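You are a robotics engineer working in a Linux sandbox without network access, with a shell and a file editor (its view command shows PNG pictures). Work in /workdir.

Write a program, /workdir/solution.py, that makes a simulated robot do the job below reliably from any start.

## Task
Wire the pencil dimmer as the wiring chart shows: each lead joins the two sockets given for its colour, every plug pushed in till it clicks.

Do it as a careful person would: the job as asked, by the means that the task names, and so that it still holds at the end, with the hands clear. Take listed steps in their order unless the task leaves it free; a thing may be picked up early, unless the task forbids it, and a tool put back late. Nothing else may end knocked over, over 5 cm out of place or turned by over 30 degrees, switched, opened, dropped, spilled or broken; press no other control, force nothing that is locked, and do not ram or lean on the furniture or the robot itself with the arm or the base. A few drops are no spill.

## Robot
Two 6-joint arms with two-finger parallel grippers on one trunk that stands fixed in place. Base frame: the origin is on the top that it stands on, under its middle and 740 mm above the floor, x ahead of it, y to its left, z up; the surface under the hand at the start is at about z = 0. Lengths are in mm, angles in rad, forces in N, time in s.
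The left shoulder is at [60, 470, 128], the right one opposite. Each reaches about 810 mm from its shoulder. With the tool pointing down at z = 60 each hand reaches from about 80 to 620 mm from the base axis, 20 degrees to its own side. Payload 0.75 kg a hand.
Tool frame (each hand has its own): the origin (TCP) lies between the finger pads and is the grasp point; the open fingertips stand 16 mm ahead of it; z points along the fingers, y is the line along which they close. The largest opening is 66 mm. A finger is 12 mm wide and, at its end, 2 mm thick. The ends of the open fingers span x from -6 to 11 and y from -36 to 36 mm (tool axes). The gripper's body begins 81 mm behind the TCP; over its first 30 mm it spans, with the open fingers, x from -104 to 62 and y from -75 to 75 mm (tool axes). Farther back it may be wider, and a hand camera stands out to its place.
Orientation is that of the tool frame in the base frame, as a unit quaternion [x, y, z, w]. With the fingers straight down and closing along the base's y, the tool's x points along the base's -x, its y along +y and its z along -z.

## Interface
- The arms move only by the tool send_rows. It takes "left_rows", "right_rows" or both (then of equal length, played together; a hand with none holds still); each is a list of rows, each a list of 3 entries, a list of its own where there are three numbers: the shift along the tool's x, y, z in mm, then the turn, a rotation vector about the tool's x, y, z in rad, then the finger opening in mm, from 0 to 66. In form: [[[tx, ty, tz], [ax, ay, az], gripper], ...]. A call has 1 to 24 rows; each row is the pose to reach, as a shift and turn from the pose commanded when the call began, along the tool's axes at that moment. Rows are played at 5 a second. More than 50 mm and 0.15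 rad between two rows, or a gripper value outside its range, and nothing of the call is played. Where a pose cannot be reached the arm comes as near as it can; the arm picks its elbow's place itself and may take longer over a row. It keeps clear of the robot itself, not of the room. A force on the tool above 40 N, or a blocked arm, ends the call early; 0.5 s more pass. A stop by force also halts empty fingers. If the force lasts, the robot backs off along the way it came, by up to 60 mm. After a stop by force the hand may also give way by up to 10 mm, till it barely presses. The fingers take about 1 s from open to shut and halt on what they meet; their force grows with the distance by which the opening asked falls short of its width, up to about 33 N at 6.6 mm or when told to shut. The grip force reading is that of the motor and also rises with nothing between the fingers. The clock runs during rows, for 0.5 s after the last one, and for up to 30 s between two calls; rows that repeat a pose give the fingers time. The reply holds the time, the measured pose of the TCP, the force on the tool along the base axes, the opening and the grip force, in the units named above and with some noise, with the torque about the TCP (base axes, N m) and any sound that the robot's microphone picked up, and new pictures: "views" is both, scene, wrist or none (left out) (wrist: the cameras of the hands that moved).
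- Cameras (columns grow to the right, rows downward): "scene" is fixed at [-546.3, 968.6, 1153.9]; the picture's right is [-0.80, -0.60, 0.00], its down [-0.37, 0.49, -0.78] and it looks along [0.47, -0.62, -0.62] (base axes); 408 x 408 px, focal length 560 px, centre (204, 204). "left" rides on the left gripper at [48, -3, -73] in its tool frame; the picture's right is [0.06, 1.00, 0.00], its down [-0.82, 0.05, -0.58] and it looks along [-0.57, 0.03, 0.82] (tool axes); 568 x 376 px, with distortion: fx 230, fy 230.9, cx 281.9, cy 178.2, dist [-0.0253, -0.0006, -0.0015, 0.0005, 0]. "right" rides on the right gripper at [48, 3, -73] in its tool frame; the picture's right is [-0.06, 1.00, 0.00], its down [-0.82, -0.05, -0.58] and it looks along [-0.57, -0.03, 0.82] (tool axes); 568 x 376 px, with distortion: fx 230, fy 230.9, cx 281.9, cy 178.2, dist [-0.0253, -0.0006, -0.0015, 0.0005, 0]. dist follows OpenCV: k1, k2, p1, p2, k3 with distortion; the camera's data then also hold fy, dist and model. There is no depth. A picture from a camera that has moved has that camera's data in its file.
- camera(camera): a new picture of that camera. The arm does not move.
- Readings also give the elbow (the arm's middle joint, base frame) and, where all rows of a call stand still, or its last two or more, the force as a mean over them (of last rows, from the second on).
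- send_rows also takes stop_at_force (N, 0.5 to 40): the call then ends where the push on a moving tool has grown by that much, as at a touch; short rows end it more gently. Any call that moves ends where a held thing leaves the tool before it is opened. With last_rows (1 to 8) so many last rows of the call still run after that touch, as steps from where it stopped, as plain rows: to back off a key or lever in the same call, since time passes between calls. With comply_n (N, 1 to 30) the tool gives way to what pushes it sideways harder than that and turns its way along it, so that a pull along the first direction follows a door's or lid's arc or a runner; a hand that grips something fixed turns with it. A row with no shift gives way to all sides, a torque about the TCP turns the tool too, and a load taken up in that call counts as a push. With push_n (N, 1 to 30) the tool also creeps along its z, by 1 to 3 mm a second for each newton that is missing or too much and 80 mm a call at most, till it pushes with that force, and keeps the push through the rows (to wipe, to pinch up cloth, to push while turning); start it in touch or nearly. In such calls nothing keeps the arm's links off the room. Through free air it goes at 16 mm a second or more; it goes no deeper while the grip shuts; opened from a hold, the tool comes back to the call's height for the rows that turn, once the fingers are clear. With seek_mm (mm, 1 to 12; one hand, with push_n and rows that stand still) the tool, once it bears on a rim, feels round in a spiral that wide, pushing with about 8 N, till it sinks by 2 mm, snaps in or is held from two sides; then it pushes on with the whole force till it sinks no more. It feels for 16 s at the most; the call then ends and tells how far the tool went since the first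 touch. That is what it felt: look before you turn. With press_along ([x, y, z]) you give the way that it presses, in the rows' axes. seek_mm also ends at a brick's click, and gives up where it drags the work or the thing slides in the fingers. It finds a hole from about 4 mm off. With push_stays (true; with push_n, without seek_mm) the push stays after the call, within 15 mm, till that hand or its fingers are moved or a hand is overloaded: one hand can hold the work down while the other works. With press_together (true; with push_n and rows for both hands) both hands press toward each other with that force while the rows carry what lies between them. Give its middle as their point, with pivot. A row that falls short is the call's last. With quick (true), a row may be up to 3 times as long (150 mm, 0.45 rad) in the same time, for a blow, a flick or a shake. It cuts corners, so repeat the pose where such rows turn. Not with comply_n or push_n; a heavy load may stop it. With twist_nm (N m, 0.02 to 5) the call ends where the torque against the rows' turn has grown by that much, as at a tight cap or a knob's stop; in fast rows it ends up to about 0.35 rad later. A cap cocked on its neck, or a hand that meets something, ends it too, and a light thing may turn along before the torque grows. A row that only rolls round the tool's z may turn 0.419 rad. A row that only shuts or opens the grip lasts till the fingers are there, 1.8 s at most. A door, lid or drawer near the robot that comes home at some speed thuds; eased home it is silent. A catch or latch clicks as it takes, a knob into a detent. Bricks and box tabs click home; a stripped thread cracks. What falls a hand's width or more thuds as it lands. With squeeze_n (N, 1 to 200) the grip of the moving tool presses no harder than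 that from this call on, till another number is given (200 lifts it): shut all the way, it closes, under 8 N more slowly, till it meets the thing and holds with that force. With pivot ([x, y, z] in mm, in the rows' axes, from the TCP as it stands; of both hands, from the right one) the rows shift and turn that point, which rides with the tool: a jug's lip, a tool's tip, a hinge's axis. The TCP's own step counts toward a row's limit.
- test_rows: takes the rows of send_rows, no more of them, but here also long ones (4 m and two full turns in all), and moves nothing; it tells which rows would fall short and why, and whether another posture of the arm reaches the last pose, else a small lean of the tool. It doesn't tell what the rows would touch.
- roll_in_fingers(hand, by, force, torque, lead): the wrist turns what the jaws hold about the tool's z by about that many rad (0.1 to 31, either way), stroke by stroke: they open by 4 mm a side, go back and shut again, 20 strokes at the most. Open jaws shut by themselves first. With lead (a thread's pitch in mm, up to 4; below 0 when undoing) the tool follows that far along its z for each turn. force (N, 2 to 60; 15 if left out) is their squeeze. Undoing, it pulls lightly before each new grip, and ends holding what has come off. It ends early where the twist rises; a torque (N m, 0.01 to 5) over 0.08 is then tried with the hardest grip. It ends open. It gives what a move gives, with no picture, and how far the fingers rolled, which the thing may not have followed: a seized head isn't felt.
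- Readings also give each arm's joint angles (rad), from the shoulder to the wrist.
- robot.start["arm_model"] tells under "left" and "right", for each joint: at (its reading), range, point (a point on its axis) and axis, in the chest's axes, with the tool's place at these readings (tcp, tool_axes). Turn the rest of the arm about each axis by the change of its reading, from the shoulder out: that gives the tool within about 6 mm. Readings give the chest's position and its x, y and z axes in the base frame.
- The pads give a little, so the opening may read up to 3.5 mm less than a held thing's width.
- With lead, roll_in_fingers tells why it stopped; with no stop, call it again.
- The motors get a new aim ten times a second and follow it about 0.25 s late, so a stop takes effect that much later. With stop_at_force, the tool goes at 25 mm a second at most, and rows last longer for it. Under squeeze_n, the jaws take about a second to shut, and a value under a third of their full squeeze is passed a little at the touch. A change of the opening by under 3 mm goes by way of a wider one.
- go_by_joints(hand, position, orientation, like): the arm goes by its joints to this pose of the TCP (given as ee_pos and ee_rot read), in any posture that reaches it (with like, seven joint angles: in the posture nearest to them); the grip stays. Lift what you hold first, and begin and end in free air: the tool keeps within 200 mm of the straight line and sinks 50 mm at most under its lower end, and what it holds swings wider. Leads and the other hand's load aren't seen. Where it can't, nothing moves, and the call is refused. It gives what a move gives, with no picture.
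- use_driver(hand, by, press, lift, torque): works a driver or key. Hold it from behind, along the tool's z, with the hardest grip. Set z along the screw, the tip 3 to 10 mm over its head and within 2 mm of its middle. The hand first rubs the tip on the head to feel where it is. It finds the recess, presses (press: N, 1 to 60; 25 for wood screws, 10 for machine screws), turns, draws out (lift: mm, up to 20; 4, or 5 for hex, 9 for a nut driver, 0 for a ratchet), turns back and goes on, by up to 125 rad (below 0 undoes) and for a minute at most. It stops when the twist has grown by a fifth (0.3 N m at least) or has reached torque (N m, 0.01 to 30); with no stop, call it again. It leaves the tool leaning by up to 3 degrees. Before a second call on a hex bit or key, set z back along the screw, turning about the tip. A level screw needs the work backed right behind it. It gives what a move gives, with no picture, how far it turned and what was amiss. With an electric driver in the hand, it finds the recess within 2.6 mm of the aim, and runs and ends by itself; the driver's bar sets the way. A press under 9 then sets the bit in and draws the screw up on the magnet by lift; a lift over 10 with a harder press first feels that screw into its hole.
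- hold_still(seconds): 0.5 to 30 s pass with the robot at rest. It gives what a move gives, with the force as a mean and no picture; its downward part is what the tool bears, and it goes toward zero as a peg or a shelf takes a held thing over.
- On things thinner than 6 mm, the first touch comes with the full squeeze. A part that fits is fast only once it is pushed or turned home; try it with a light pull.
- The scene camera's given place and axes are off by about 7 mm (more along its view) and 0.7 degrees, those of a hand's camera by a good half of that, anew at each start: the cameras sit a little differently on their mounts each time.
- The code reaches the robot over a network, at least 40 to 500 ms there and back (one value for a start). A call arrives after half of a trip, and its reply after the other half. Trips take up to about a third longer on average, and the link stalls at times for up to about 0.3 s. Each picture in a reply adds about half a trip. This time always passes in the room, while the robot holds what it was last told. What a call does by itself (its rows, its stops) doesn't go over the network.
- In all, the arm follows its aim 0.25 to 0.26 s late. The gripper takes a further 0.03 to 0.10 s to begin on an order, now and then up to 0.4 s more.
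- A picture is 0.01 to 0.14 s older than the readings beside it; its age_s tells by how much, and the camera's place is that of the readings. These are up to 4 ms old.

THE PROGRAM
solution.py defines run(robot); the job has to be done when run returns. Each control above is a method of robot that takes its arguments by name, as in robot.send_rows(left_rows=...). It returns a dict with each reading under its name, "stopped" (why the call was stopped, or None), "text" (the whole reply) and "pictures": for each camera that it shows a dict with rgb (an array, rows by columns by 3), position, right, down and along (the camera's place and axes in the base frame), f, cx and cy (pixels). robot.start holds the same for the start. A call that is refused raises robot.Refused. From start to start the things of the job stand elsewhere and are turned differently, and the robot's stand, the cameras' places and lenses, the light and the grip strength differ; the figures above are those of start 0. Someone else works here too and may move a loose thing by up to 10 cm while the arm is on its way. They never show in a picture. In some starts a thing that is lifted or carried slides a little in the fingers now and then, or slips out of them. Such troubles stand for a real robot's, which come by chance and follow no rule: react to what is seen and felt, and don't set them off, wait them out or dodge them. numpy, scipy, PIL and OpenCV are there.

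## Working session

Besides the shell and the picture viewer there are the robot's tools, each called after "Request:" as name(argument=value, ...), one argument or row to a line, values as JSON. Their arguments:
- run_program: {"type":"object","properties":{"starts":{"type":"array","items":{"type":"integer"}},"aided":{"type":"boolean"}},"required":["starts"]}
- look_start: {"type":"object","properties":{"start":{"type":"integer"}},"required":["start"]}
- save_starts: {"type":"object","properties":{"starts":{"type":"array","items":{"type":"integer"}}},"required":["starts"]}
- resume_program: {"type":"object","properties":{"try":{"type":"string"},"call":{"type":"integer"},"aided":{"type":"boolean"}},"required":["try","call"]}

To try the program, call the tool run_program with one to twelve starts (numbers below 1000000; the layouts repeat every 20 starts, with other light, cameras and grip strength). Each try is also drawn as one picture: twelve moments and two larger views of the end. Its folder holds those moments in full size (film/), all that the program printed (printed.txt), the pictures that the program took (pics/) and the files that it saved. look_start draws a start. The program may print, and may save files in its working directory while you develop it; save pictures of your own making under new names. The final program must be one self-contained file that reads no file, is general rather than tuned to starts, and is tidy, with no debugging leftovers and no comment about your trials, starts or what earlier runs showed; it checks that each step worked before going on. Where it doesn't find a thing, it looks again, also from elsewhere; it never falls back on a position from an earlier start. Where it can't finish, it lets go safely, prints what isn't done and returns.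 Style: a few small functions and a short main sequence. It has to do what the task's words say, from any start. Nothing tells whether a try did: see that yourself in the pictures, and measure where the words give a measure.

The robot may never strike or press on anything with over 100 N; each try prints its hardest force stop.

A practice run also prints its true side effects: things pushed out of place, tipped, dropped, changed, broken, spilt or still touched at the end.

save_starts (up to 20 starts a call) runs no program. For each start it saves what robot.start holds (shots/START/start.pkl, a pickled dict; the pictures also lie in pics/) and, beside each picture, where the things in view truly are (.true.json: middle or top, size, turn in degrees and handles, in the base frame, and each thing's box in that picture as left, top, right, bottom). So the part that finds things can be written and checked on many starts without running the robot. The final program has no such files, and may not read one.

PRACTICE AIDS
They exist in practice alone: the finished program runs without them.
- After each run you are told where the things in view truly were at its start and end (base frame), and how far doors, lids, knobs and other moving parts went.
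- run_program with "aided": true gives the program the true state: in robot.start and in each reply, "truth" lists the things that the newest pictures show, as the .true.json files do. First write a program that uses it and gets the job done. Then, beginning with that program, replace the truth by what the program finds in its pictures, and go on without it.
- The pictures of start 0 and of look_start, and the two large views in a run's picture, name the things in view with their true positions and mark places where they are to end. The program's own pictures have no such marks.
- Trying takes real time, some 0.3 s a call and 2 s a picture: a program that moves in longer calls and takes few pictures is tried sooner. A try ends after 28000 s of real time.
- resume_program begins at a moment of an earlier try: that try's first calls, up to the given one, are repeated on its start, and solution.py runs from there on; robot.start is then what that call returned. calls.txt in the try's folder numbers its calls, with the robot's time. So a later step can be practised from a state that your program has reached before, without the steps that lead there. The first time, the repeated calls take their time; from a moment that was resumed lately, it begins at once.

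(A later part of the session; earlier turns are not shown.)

View /workdir/tmp/v.png

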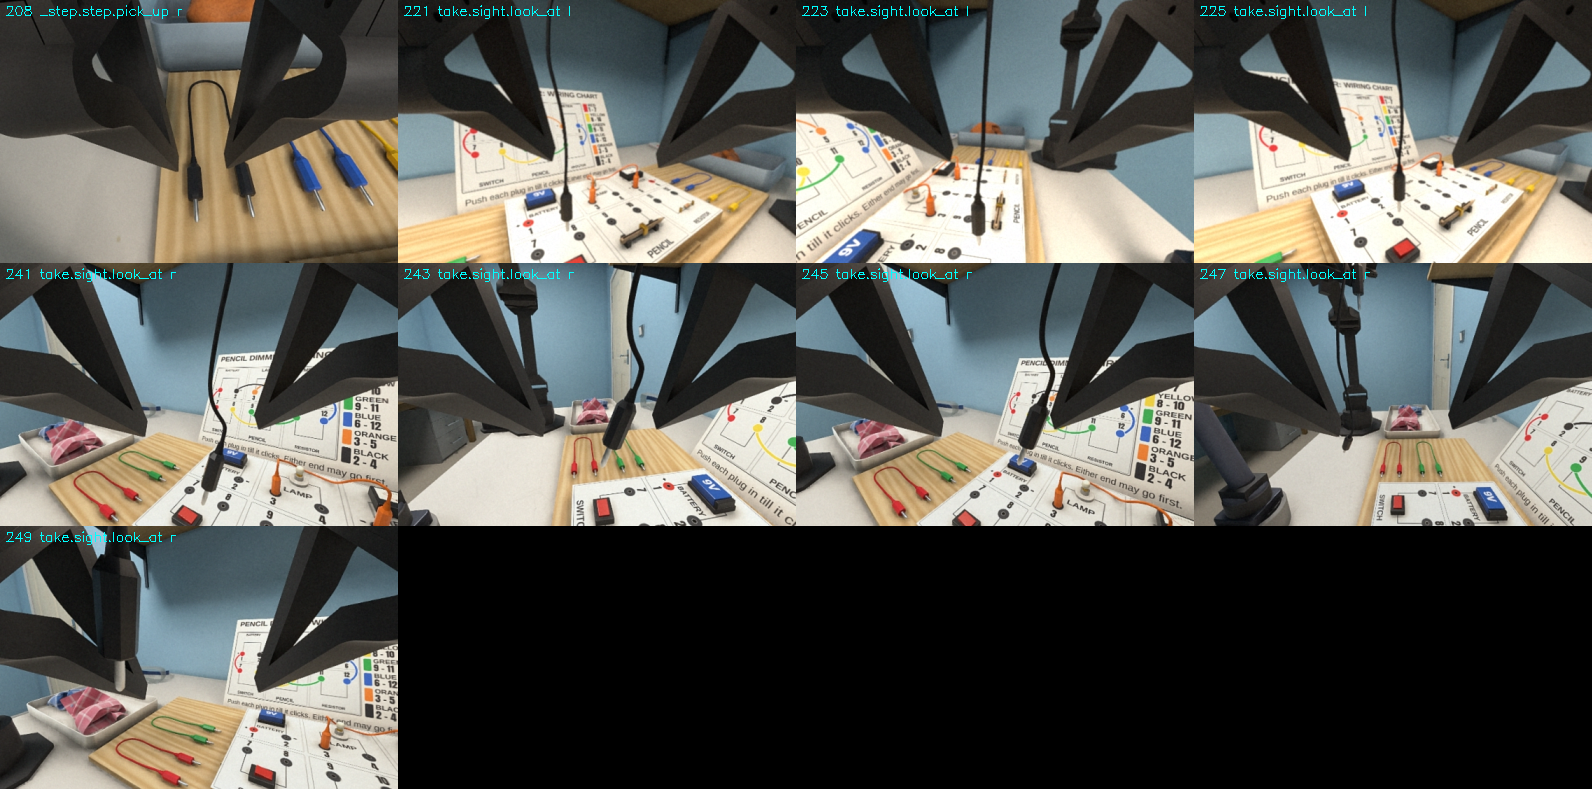

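```bash
cd /workdir && cat src/a_arm.py
```

```text
"""Wires the pencil dimmer with two arms.

Places are in mm in the panel's frame: its origin is the middle of the panel's top, its axes run like the base's.
"""
import itertools

import cv2
import numpy as np
from scipy.spatial.transform import Rotation

UP = np.array([0., 0., 1.])

# The arms.
SHOULDER = {'left': np.array([60., 470., 128.]), 'right': np.array([60., -470., 128.])}
UPPER_ARM, FOREARM, WRIST_TO_TCP = np.array([59.55, 0., 300.]), 300., 199.8
LIMITS = np.array([[-3.054, 3.054], [-1.815, 1.221], [.3, 3.106], [-3.054, 3.054], [0., 2.199], [-3.054, 3.054]])
STICTION = np.array([.003, .012, .009, .004, .005, .004])
STIFFNESS = np.array([150., 220, 230, 150, 150, 150])
FINGER = np.array([[5, 0, 0], [-5, 0, 0], [-39, 2, -78], [-39, 80, -78], [15, 70, -45], [15, 16, -45], [6, 2, 0]])
HAND_WEIGHT, HAND_MIDDLE = 7., [-15, 0, 95]

# What each arm learns from its pictures, and how far off each value may be beforehand.
ZERO, SAG, PLAY, CAMERA_SHIFT, CAMERA_TURN, PANEL_PLACE, PANEL_TURN = map(slice, (0, 6, 12, 18, 21, 24, 27), (6, 12, 18, 21, 24, 27, 30))
SPREAD = np.r_[[.03] * 3, [.05] * 3, 1e-6, .004, .008, [.02] * 3, [.0015] * 3, [.005] * 3, [4] * 3, [.007] * 3, 60, 60, 2, .006, .006, .1]

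# The kit.
SOCKETS = np.array([[x, y, 0.] for x in (32, -32) for y in (150, 90, 30, -30, -90, -150)])
RED_SOCKETS = np.isin(np.arange(12), (0, 5))


class Setback(Exception):
    """A step has not worked."""


# ---------------------------------------------------------------- geometry

def unit(v):
    return v / np.linalg.norm(v, axis=-1, keepdims=True)


def rotation(vector):
    return cv2.Rodrigues(np.asarray(vector, float))[0]


def rotation_vector(matrix):
    return Rotation.from_matrix(matrix).as_rotvec()


def links(side, q):
    """Elbow, wrist, hand axes and joint axes in the base frame."""
    waist = rotation([0, 0, q[0]])
    elbow = SHOULDER[side] + waist @ rotation([0, q[1], 0]) @ UPPER_ARM
    forearm = waist @ rotation([0, q[1] + q[2], 0]) @ rotation([0, 0, q[3]])
    hand = forearm @ rotation([0, q[4], 0]) @ rotation([0, 0, q[5]])
    axes = np.array([UP, waist[:, 1], waist[:, 1], forearm[:, 2], forearm[:, 1], hand[:, 2]])
    return elbow, elbow + FOREARM * forearm[:, 2], hand, axes


def forward(side, q):
    _, wrist, hand, _ = links(side, q)
    return wrist + WRIST_TO_TCP * hand[:, 2], hand


def inverse(side, place, axes):
    wrist = place - WRIST_TO_TCP * axes[:, 2] - SHOULDER[side]
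    upper, crank = np.linalg.norm(UPPER_ARM), np.arctan2(UPPER_ARM[0], UPPER_ARM[2])
    bend = np.arccos(np.clip((wrist @ wrist - upper ** 2 - FOREARM ** 2) / (2 * upper * FOREARM), -1, 1))
    waist = np.arctan2(wrist[1], wrist[0])
    lean = np.arctan2(np.hypot(*wrist[:2]), wrist[2]) - np.arctan2(FOREARM * np.sin(bend), upper + FOREARM * np.cos(bend))
    m = (rotation([0, 0, waist]) @ rotation([0, lean + bend, 0])).T @ axes
    return np.array([waist, lean - crank, bend + crank,
                     np.arctan2(m[1, 2], m[0, 2]), np.arccos(np.clip(m[2, 2], -1, 1)), np.arctan2(m[2, 1], -m[2, 0])])


def levers(side, q, point):
    """Each joint's lever (m) for a downward force on a point of the hand, given from the wrist."""
    elbow, wrist, hand, axes = links(side, q)
    pivots = np.array([SHOULDER[side], SHOULDER[side], elbow, wrist, wrist, wrist])
    return np.sum(np.cross(UP, wrist + hand @ point - pivots) * axes, axis=1) / 1000


def slack(q):
    """How far a posture is from the nearest joint limit."""
    return min((q - LIMITS[:, 0]).min(), (LIMITS[:, 1] - q).min())


# ---------------------------------------------------------------- pictures

class View:
    """A picture with its camera's place and axes."""

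    def __init__(self, picture, place, axes):
        self.rgb, self.place, self.axes = picture['rgb'], place, axes
        self.lens = np.array([[picture['f'], 0, picture['cx']], [0, picture.get('fy', picture['f']), picture['cy']], [0, 0, 1.]])
        self.dist = np.array(picture.get('dist', np.zeros(5)), float)

    def pixels(self, points):
        seen = (np.asarray(points, float) - self.place) @ self.axes
        x, y = (np.clip(seen[..., i] / np.maximum(seen[..., 2], 1e-3), -2, 2) for i in (0, 1))
        k1, k2, p1, p2, k3 = self.dist
        r = x * x + y * y
        gain = 1 + r * (k1 + r * (k2 + r * k3)) + 2 * p1 * y + 2 * p2 * x
        return np.stack([x * gain + p2 * r, y * gain + p1 * r], -1) * self.lens.diagonal()[:2] + self.lens[:2, 2]

    def rays(self, pixels):
        flat = cv2.undistortPoints(np.array(pixels, float).reshape(-1, 1, 2), self.lens, self.dist)[:, 0]
        return unit(np.c_[flat, np.ones(len(flat))]) @ self.axes.T

    def on_level(self, pixels, z):
        rays = self.rays(pixels)
        return self.place + rays * (z - self.place[2]) / np.minimum(rays[:, 2:], -1e-3)

    def sample(self, points, image=None):
        return cv2.remap(self.rgb if image is None else image, self.pixels(points).astype(np.float32), None, cv2.INTER_LINEAR)


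def outlines(mask):
    return cv2.findContours(mask.astype(np.uint8), cv2.RETR_LIST, cv2.CHAIN_APPROX_NONE)[0]


def find_discs(view):
    """Column, row and redness of whatever looks like an empty socket."""
    green = view.rgb[..., 1].astype(np.float32)
    paper = cv2.morphologyEx(cv2.GaussianBlur(green, (0, 0), 1), cv2.MORPH_CLOSE, np.ones((55, 55)))
    dark = (cv2.resize(green / (paper + 1), None, fx=2, fy=2) < .66).astype(np.uint8)
    for outline in outlines(dark):
        if cv2.contourArea(outline) < 700:
            cv2.drawContours(dark, [outline], -1, 1, -1)
    discs = []
    for outline in outlines(cv2.morphologyEx(dark, cv2.MORPH_OPEN, cv2.getStructuringElement(cv2.MORPH_ELLIPSE, (9, 9)))):
        if 100 < cv2.contourArea(outline) < 12000:
            rim = view.on_level((outline[:, 0] + .5) / 2 - .5, 0)[:, :2].astype(np.float32)
            (x, y), (short, long), _ = cv2.fitEllipse(rim)
            if max(12, .7 * long) < short and long < 23 and abs(cv2.contourArea(rim) / (np.pi * short * long / 4) - 1) < .025:
                r, g, _ = view.sample([[[x + dx, y + dy, 0] for dx in (-4, 4) for dy in (-4, 4)]])[0].mean(0)
                discs.append([*view.pixels([x, y, 0]), r > 1.5 * g])
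    return np.array(discs).reshape(-1, 3)


def find_sockets(view, doubt):
    """Places and pixels of the sockets in a view that may be off by `doubt` mm."""
    discs = find_discs(view)
    if not len(discs):
        return [], []
    seen, grid = view.on_level(discs[:, :2], 0) @ [1, 1j, 0], SOCKETS @ [1, 1j, 0]
    trials = [seen]
    for (a, b), (i, j) in itertools.product(itertools.combinations(seen, 2), itertools.permutations(grid, 2)):
        turn = (i - j) / (a - b + 1e-9)
        if abs(i - a) < doubt and abs(abs(turn) - 1) < .15 and abs(np.angle(turn)) < .3:
            trials.append((seen - a) * turn + i)
    gaps = abs(grid[:, None] - np.array(trials)[:, None]) + 99 * (RED_SOCKETS[:, None] != discs[:, 2])
    scores = np.exp(-(gaps.min(2) / 8) ** 2).sum(1)
    scores[0] += 1.5
    gaps = gaps[scores.argmax()]
    found = gaps.min(1) < 10
    return SOCKETS[found], discs[gaps.argmin(1)[found], :2]


def fingertip_corners(views):
    """Pixels of the four corners of the open fingertips, which alone are dark in every view."""
    origin = np.array([130, 70])
    grey = np.max([cv2.GaussianBlur(v.rgb.mean(2, dtype=np.float32), (0, 0), .6) for v in views], 0)
    grey = cv2.resize(grey[origin[1]:230, origin[0]:440], None, fx=4, fy=4)
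    fingers = sorted(outlines(grey < np.percentile(grey, [8, 70]).mean()), key=cv2.contourArea)[-2:]
    fingers = sorted(((f[:, 0] + .5) / 4 - .5 + origin for f in fingers), key=lambda f: f[:, 0].mean())
    corners = []
    for rim, inward in zip(fingers, (1, -1)):
        rim = np.roll(rim, 250 - np.argmax(rim @ [inward, -1]), 0)[:500]
        along = np.linalg.norm(rim - rim[250], axis=1) * np.sign((rim - rim[250]) @ [inward, 1])
        edges = []
        for low, high in ((26, 48), (3, 15), (-30, -6)):
            dx, dy, x, y = cv2.fitLine(rim[(low < along) & (along < high)].astype(np.float32), cv2.DIST_HUBER, 0, .01, .01).ravel()
            edges.append(np.cross([x, y, 1], [dx, dy, 0]))
        corners += [c[:2] / c[2] for c in np.cross(edges[:2], edges[1:])]
    return np.array(corners)


# ---------------------------------------------------------------- arms

class Arm:
    """An arm that calibrates itself against the sockets. Its hand's place is the middle of the fingertips."""

    def __init__(self, robot, side):
        self.robot, self.side, self.sign = robot, side, 1 if side == 'left' else -1
        self.held, self.clicked = None, False
        self.read(robot.start)
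        self.aim, self.opening, self.droop = self.q, 66., np.zeros(6)
        self.model, self.doubt = np.zeros(len(SPREAD)), np.diag(SPREAD ** 2)
        self.model[PANEL_PLACE] = 335, -95, 36
        picture = robot.start['pictures'][side]
        place, axes = forward(side, self.q)
        self.mount = axes.T @ (picture['position'] - place)
        self.mount_axes = axes.T @ np.transpose([picture['right'], picture['down'], picture['along']])
        self.tips = np.array([2.75, 0, 16]) - self.mount
        self.learn(picture, 150)

    def read(self, reply):
        axes = Rotation.from_quat(reply[self.side + '_ee_rot']).as_matrix()
        self.q = inverse(self.side, np.array(reply[self.side + '_ee_pos']), axes)
        self.width = reply[self.side + '_grip_width']
        self.clicked |= 'snap' in reply.get('text', '')

    def joint_errors(self, q, model):
        return model[ZERO] + model[SAG] * HAND_WEIGHT * levers(self.side, q, HAND_MIDDLE) + model[PLAY]

    def eye(self, model):
        """The camera's true place and the hand's true axes."""
        place, axes = forward(self.side, self.q + self.joint_errors(self.q, model))
        to_panel = rotation(model[PANEL_TURN]).T
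        return to_panel @ (place + axes @ (self.mount + model[CAMERA_SHIFT]) - model[PANEL_PLACE]), to_panel @ axes

    def hand(self):
        place, axes = self.eye(self.model)
        return place + axes @ self.tips, axes

    def joints(self, place, axes):
        """The joint readings at which the hand truly has this pose."""
        to_base = rotation(self.model[PANEL_TURN])
        tcp = place - axes @ (self.tips + self.mount + self.model[CAMERA_SHIFT])
        q = inverse(self.side, to_base @ tcp + self.model[PANEL_PLACE], to_base @ axes)
        return q - self.joint_errors(q - self.model[ZERO], self.model)

    def view(self, picture, model):
        place, axes = self.eye(model)
        return View(picture, place, axes @ rotation(model[CAMERA_TURN]) @ self.mount_axes)

    def learn(self, picture, doubt):
        """Updates the model from the sockets in a picture (iterated Kalman filter)."""
        sockets, pixels = find_sockets(self.view(picture, self.model), doubt)
        if not len(sockets):
            return
        self.model[PLAY] *= .7
        self.doubt[PLAY] *= .7
        self.doubt[:, PLAY] *= .7
        self.doubt[PLAY, PLAY] += np.diag(.5 * SPREAD[PLAY] ** 2)
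        model = self.model
        for step in range(5):
            trials = [model, *(model + np.diag(SPREAD / 1000))]
            miss, *others = [(self.view(picture, m).pixels(sockets) - pixels).ravel() for m in trials]
            slope = (others - miss).T * 1000 / SPREAD
            noise = .06 + np.repeat((miss.reshape(-1, 2) ** 2).sum(1), 2) if step > 1 else np.ones(len(miss))
            gain = self.doubt @ slope.T @ np.linalg.inv(slope @ self.doubt @ slope.T + np.diag(noise))
            model = self.model + gain @ (slope @ (model - self.model) - miss)
        self.model, self.doubt = model, self.doubt - gain @ slope @ self.doubt
        self.doubt = (self.doubt + self.doubt.T) / 2

    def look(self, doubt=28):
        picture = self.robot.camera(camera=self.side)['pictures'][self.side]
        axes = np.transpose([picture['right'], picture['down'], picture['along']]) @ self.mount_axes.T
        self.q = inverse(self.side, picture['position'] - axes @ self.mount, axes)
        self.learn(picture, doubt)
        view = self.view(picture, self.model)
        view.free = self.past_fingers(view)
        return view

    def past_fingers(self, view):
        """1 for each pixel that the fingers leave free."""
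        place, axes = self.hand()
        free = np.ones(view.rgb.shape[:2], np.uint8)
        for side in (1, -1):
            corners = (FINGER + [0, max(self.width / 2, 7), 0]) * [1, side, 1]
            cv2.fillPoly(free, [view.pixels(place + corners @ axes.T).astype(np.int32)], 0)
        return free

    def calibrate(self):
        """Looks at the sockets from several sides, then measures where the fingertips are."""
        views = []
        for place, heading, tilt in (([-20, 100, 150], 0, -5), ([-20, 100, 110], 70, 0), ([-90, 100, 90], 10, 30),
                                     ([0, 150, 90], -20, -25), ([0, 190, 90], -80, -40)):
            self.go_near(np.multiply(place, [1, self.sign, 1]), self.leaning(heading, tilt))
            views.append(self.look(28 if views else 150))
        rays = views[-1].rays(fingertip_corners(views)) @ self.hand()[1]
        rays /= rays[:, 2:]
        self.tips = rays.mean(0) * self.width / (rays[2:, 1] - rays[:2, 1]).mean()

    def leaning(self, heading, tilt):
        """Hand axes with the fingers tilted from straight down toward a heading: 0 degrees is ahead, 90 the other arm's side."""
        return rotation([0, 0, -self.sign * np.radians(heading)]) @ rotation([0, np.pi - np.radians(tilt), 0])

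    def park(self):
        swing({self: inverse(self.side, np.array([260., self.sign * 300, 220]), self.leaning(20, 10))})

    def go(self, place, axes):
        return swing({self: self.joints(place, axes)})

    def go_near(self, place, axes):
        """Goes to a pose, or as near to it as the arm reaches with ease."""
        homeward = unit((SHOULDER[self.side] - self.model[PANEL_PLACE] - place) * [1, 1, 0])
        places = (place + way * homeward for way in range(0, 200, 10))
        self.go(next((p for p in places if slack(self.joints(p, axes)) > .15), place), axes)

    def nudge(self, place, axes, touching=False):
        """A fine move: each joint is aimed past its goal by what friction and weight take."""
        goal = self.joints(place, axes)
        way = np.clip((goal - self.q) / .002, -1, 1)
        reply = swing({self: goal + self.droop + STICTION * way})
        if not touching:
            self.droop = np.clip(self.droop + .4 * (abs(way) == 1) * np.clip(goal - self.q, -.008, .008), -.025, .025)
        return reply

    def press(self, place, axes, force):
        """Aims at a pose and loads each joint so that the fingertips push straight down."""
        goal = self.joints(place, axes)
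        way = np.sign(goal - self.joints(place + UP, axes))
        load = force * levers(self.side, goal, [0, 0, WRIST_TO_TCP + 14]) / STIFFNESS
        return swing({self: goal + self.droop + STICTION * way + load})

    def grip(self, opening):
        self.opening = opening
        play({self: [self.aim]})

    def rise(self, height):
        place, axes = self.hand()
        if place[2] < height - 20:
            self.go_near(np.r_[place[:2], height], axes)

    def settle(self):
        """Makes the commanded pose the measured one, so that it is known again after a stop."""
        now = self.robot.hold_still(seconds=.5)
        self.read(now)
        self.robot.go_by_joints(hand=self.side, position=now[self.side + '_ee_pos'], orientation=now[self.side + '_ee_rot'],
                                like=now[self.side + '_joint angles'])
        self.aim = self.q


def rows_for(arm, start, path):
    place, axes = forward(arm.side, start)
    poses = (forward(arm.side, q) for q in path)
    return [[(axes.T @ (p - place)).tolist(), rotation_vector(axes.T @ a).tolist(), float(arm.opening)] for p, a in poses]


def play(paths, **options):
    """Sends one or both arms through lists of postures."""
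    rows = {arm.side + '_rows': rows_for(arm, arm.aim, path) for arm, path in paths.items()}
    reply = next(iter(paths)).robot.send_rows(**rows, **options)
    for arm, path in paths.items():
        arm.read(reply)
        arm.aim = arm.q if reply['stopped'] else path[-1]
    return reply


def swing(goals):
    """Moves one or both arms to postures, all joints evenly."""
    if min(map(slack, goals.values())) < .01:
        raise Setback('a pose is out of reach')
    count = 1
    for arm, goal in goals.items():
        fine = np.linspace(arm.aim, goal, 11)
        for a, b in zip(fine, fine[1:]):
            shift, turn, _ = rows_for(arm, a, [b])[0]
            count = max(count, int(10 * max(np.linalg.norm(shift) / 40, np.linalg.norm(turn) / .125, abs(b - a).max() / .25)) + 1)
    paths = {arm: np.linspace(arm.aim, goal, count + 1)[1:] for arm, goal in goals.items()}
    for part in np.array_split(np.arange(count), (count + 19) // 20):
        reply = play({arm: path[part] for arm, path in paths.items()})
        if reply['stopped']:
            raise Setback(reply['stopped'])
    return reply
```

```bash
cd /workdir && cat src/b_see.py
```

```text
# ---------------------------------------------------------------- plugs

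# Hue, its tolerance and the least saturation of each colour.
PAINTS = {'red': (0, 9, .42), 'orange': (22, 7, .55), 'yellow': (45, 7, .58), 'green': (128, 30, .33), 'blue': (223, 10, .42), 'black': None}

# Edges on one half of a plug: way from its middle toward the tip, to the side and toward the camera; their outward
# normal (first two parts); how much the plug's colour counts just inside and just outside of them.
EDGES = np.array([
    [25.4, .6, 0, 1, 0, -.3, -.3], [20, 1.9, 0, 0, 1, -1, -.7], [14, 1.9, 0, 0, 1, -1, -.7],
    [8.6, 1, 5, 1, 0, 1, -.7], [8.6, 3.3, 4, 1, 0, 1, -.7], [6, 6.1, 0, 0, 1, 1, -.7], [1, 6.1, 0, 0, 1, 1, -.7],
    [-6, 6.1, 0, 0, 1, .5, -.7], [-14, 6.1, 0, 0, 1, .5, -.7], [-17.2, 1, 6, -1, 0, 1, 0], [-17.2, 3.5, 5, -1, 0, 1, 0],
    [-19, 4.7, 0, -.57, .82, 1, -.7], [-21, 1.2, 3, -1, 0, .5, .5], [-24, 2.8, 0, 0, 1, .5, -.7], [-28, 2.3, 0, 0, 1, .5, -.7]])
EDGES = np.r_[EDGES, EDGES * [1, -1, 1, 1, -1, 1, 1]]
TO_TIP, PIN_LENGTH = 25., 16.
CHART_FOOT, CHART_LEAN = 172., np.radians(28)


def likeness(rgb, colour):
    """How much each pixel has this colour, from 0 to 1."""
    hue, saturation, value = cv2.split(cv2.cvtColor(rgb.astype(np.float32) / 255, cv2.COLOR_RGB2HSV))
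    if colour == 'black':
        return np.clip((.55 - value) / .15, 0, 1) * np.clip((.12 - saturation * value) / .05, 0, 1)
    middle, tolerance, least = PAINTS[colour]
    return np.clip(2 - abs((hue - middle + 180) % 360 - 180) / tolerance, 0, 1) * np.clip((saturation - least) / .2 + .5, 0, 1) * (value > .07)


def features(view, colour):
    rgb = cv2.GaussianBlur(view.rgb.astype(np.float32), (0, 0), .7)
    return np.dstack([np.sqrt(rgb), likeness(rgb, colour) * view.free])


def agreement(scores, count):
    return np.sqrt(np.sort(np.maximum(scores, 0), 0)[-count:]).mean(0) ** 2


def plug_match(view, image, middles, axes, margin):
    """How well plugs at these poses fit a view, going by what lies `margin` to either side of their edges."""
    side = unit(np.cross(axes, middles - view.place))
    frames = np.stack([axes, side, np.cross(axes, side)], 1)
    normals = np.c_[EDGES[:, 3:5], np.zeros(len(EDGES))]
    inside, outside = (view.sample(middles[:, None] + (EDGES[:, :3] + way * normals) @ frames, image) for way in (-margin, margin))
    contrast = np.linalg.norm((inside - outside)[..., :3], axis=2)
    paint = inside[..., 3] @ EDGES[:, 5] / 20
    return paint * (.5 + 1.5 * np.mean(contrast / (contrast + 2), 1)) + outside[..., 3] @ EDGES[:, 6] / 40


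def find_plug(views, colour, middle, reach, axis, sway, shun=(), witnesses=3):
    """Middle, axis and score of the best plug within `reach` of a place and about `sway` of an axis."""
    dice = np.random.default_rng(0)
    images = [features(view, colour) for view in views]
    middles = middle + dice.uniform(-1, 1, (int(np.prod(np.ones(3) * reach) / 6000) + 2, 1000, 3)) * reach
    middles = middles[agreement([v.sample(middles, i[..., 3].copy()) for v, i in zip(views, images)], 2) > .2 + .3 * (witnesses == 2)]
    for place in shun:
        middles = middles[np.linalg.norm(middles - place, axis=1) > 25]
    if not len(middles):
        return middle, axis, 0
    middles = dice.choice(middles, 12000 if np.max(sway) > .2 else 2000)
    axes = unit(axis + dice.normal(size=middles.shape) * sway)
    for step in np.geomspace(3, .05, 14):
        scores = agreement([plug_match(v, i, middles, axes, .4 + .6 * step) for v, i in zip(views, images)], witnesses)
        best = np.argsort(PRIOR * np.log1p((((axes - axis) / sway) ** 2).sum(1)) - scores)[:25]
        found = middles[best[0]], axes[best[0]], scores[best[0]]
        poses = np.c_[middles, 17 * axes][best]
        trials = dice.choice(poses, (3, 600))
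        poses = np.r_[poses, trials[0] + (trials[1] - trials[2]) * dice.random((600, 1)) + step * dice.normal(size=(600, 6))]
        middles, axes = poses[:, :3], unit(poses[:, 3:])
    return found


PRIOR = .01


def read_chart(view):
    """The two sockets of each colour, from the twelve dots of the chart's diagram; None if they are not all plain."""
    up, left = np.mgrid[20:230:1.5, 330:-150:-1.5]
    flat = view.sample(np.dstack([CHART_FOOT + up * np.sin(CHART_LEAN), left, up * np.cos(CHART_LEAN)]),
                       np.where(view.free[..., None], view.rgb, 255).astype(np.uint8))
    paints = [likeness(flat, colour).astype(np.float32) for colour in PAINTS]
    dots = np.array([cv2.blur(p, (6, 6)) - cv2.blur(p, (21, 21)) for p in paints])
    any_dot, best = dots.max(0), (0,)
    for scale, turn in itertools.product(np.arange(.85, 1.16, .02), np.arange(-.09, .1, .03)):
        grid = np.array([35 * column + 37j * row for row in (.5, -.5) for column in np.arange(-2.5, 3)]) * scale * np.exp(1j * turn)
        rows, columns = np.round([grid.imag, grid.real]).astype(int)
        total = sum(np.roll(any_dot, (-r, -c), (0, 1)) for r, c in zip(rows, columns))
        if total.max() > best[0]:
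            r, c = np.unravel_index(total.argmax(), total.shape)
            best = total.max(), dots[:, (rows + r) % total.shape[0], (columns + c) % total.shape[1]]
    if best[0] and best[1].max(0).min() > .3:
        wiring = {colour: np.flatnonzero(best[1].argmax(0) == k).tolist() for k, colour in enumerate(PAINTS)}
        if all(len(sockets) == 2 for sockets in wiring.values()):
            return wiring
```

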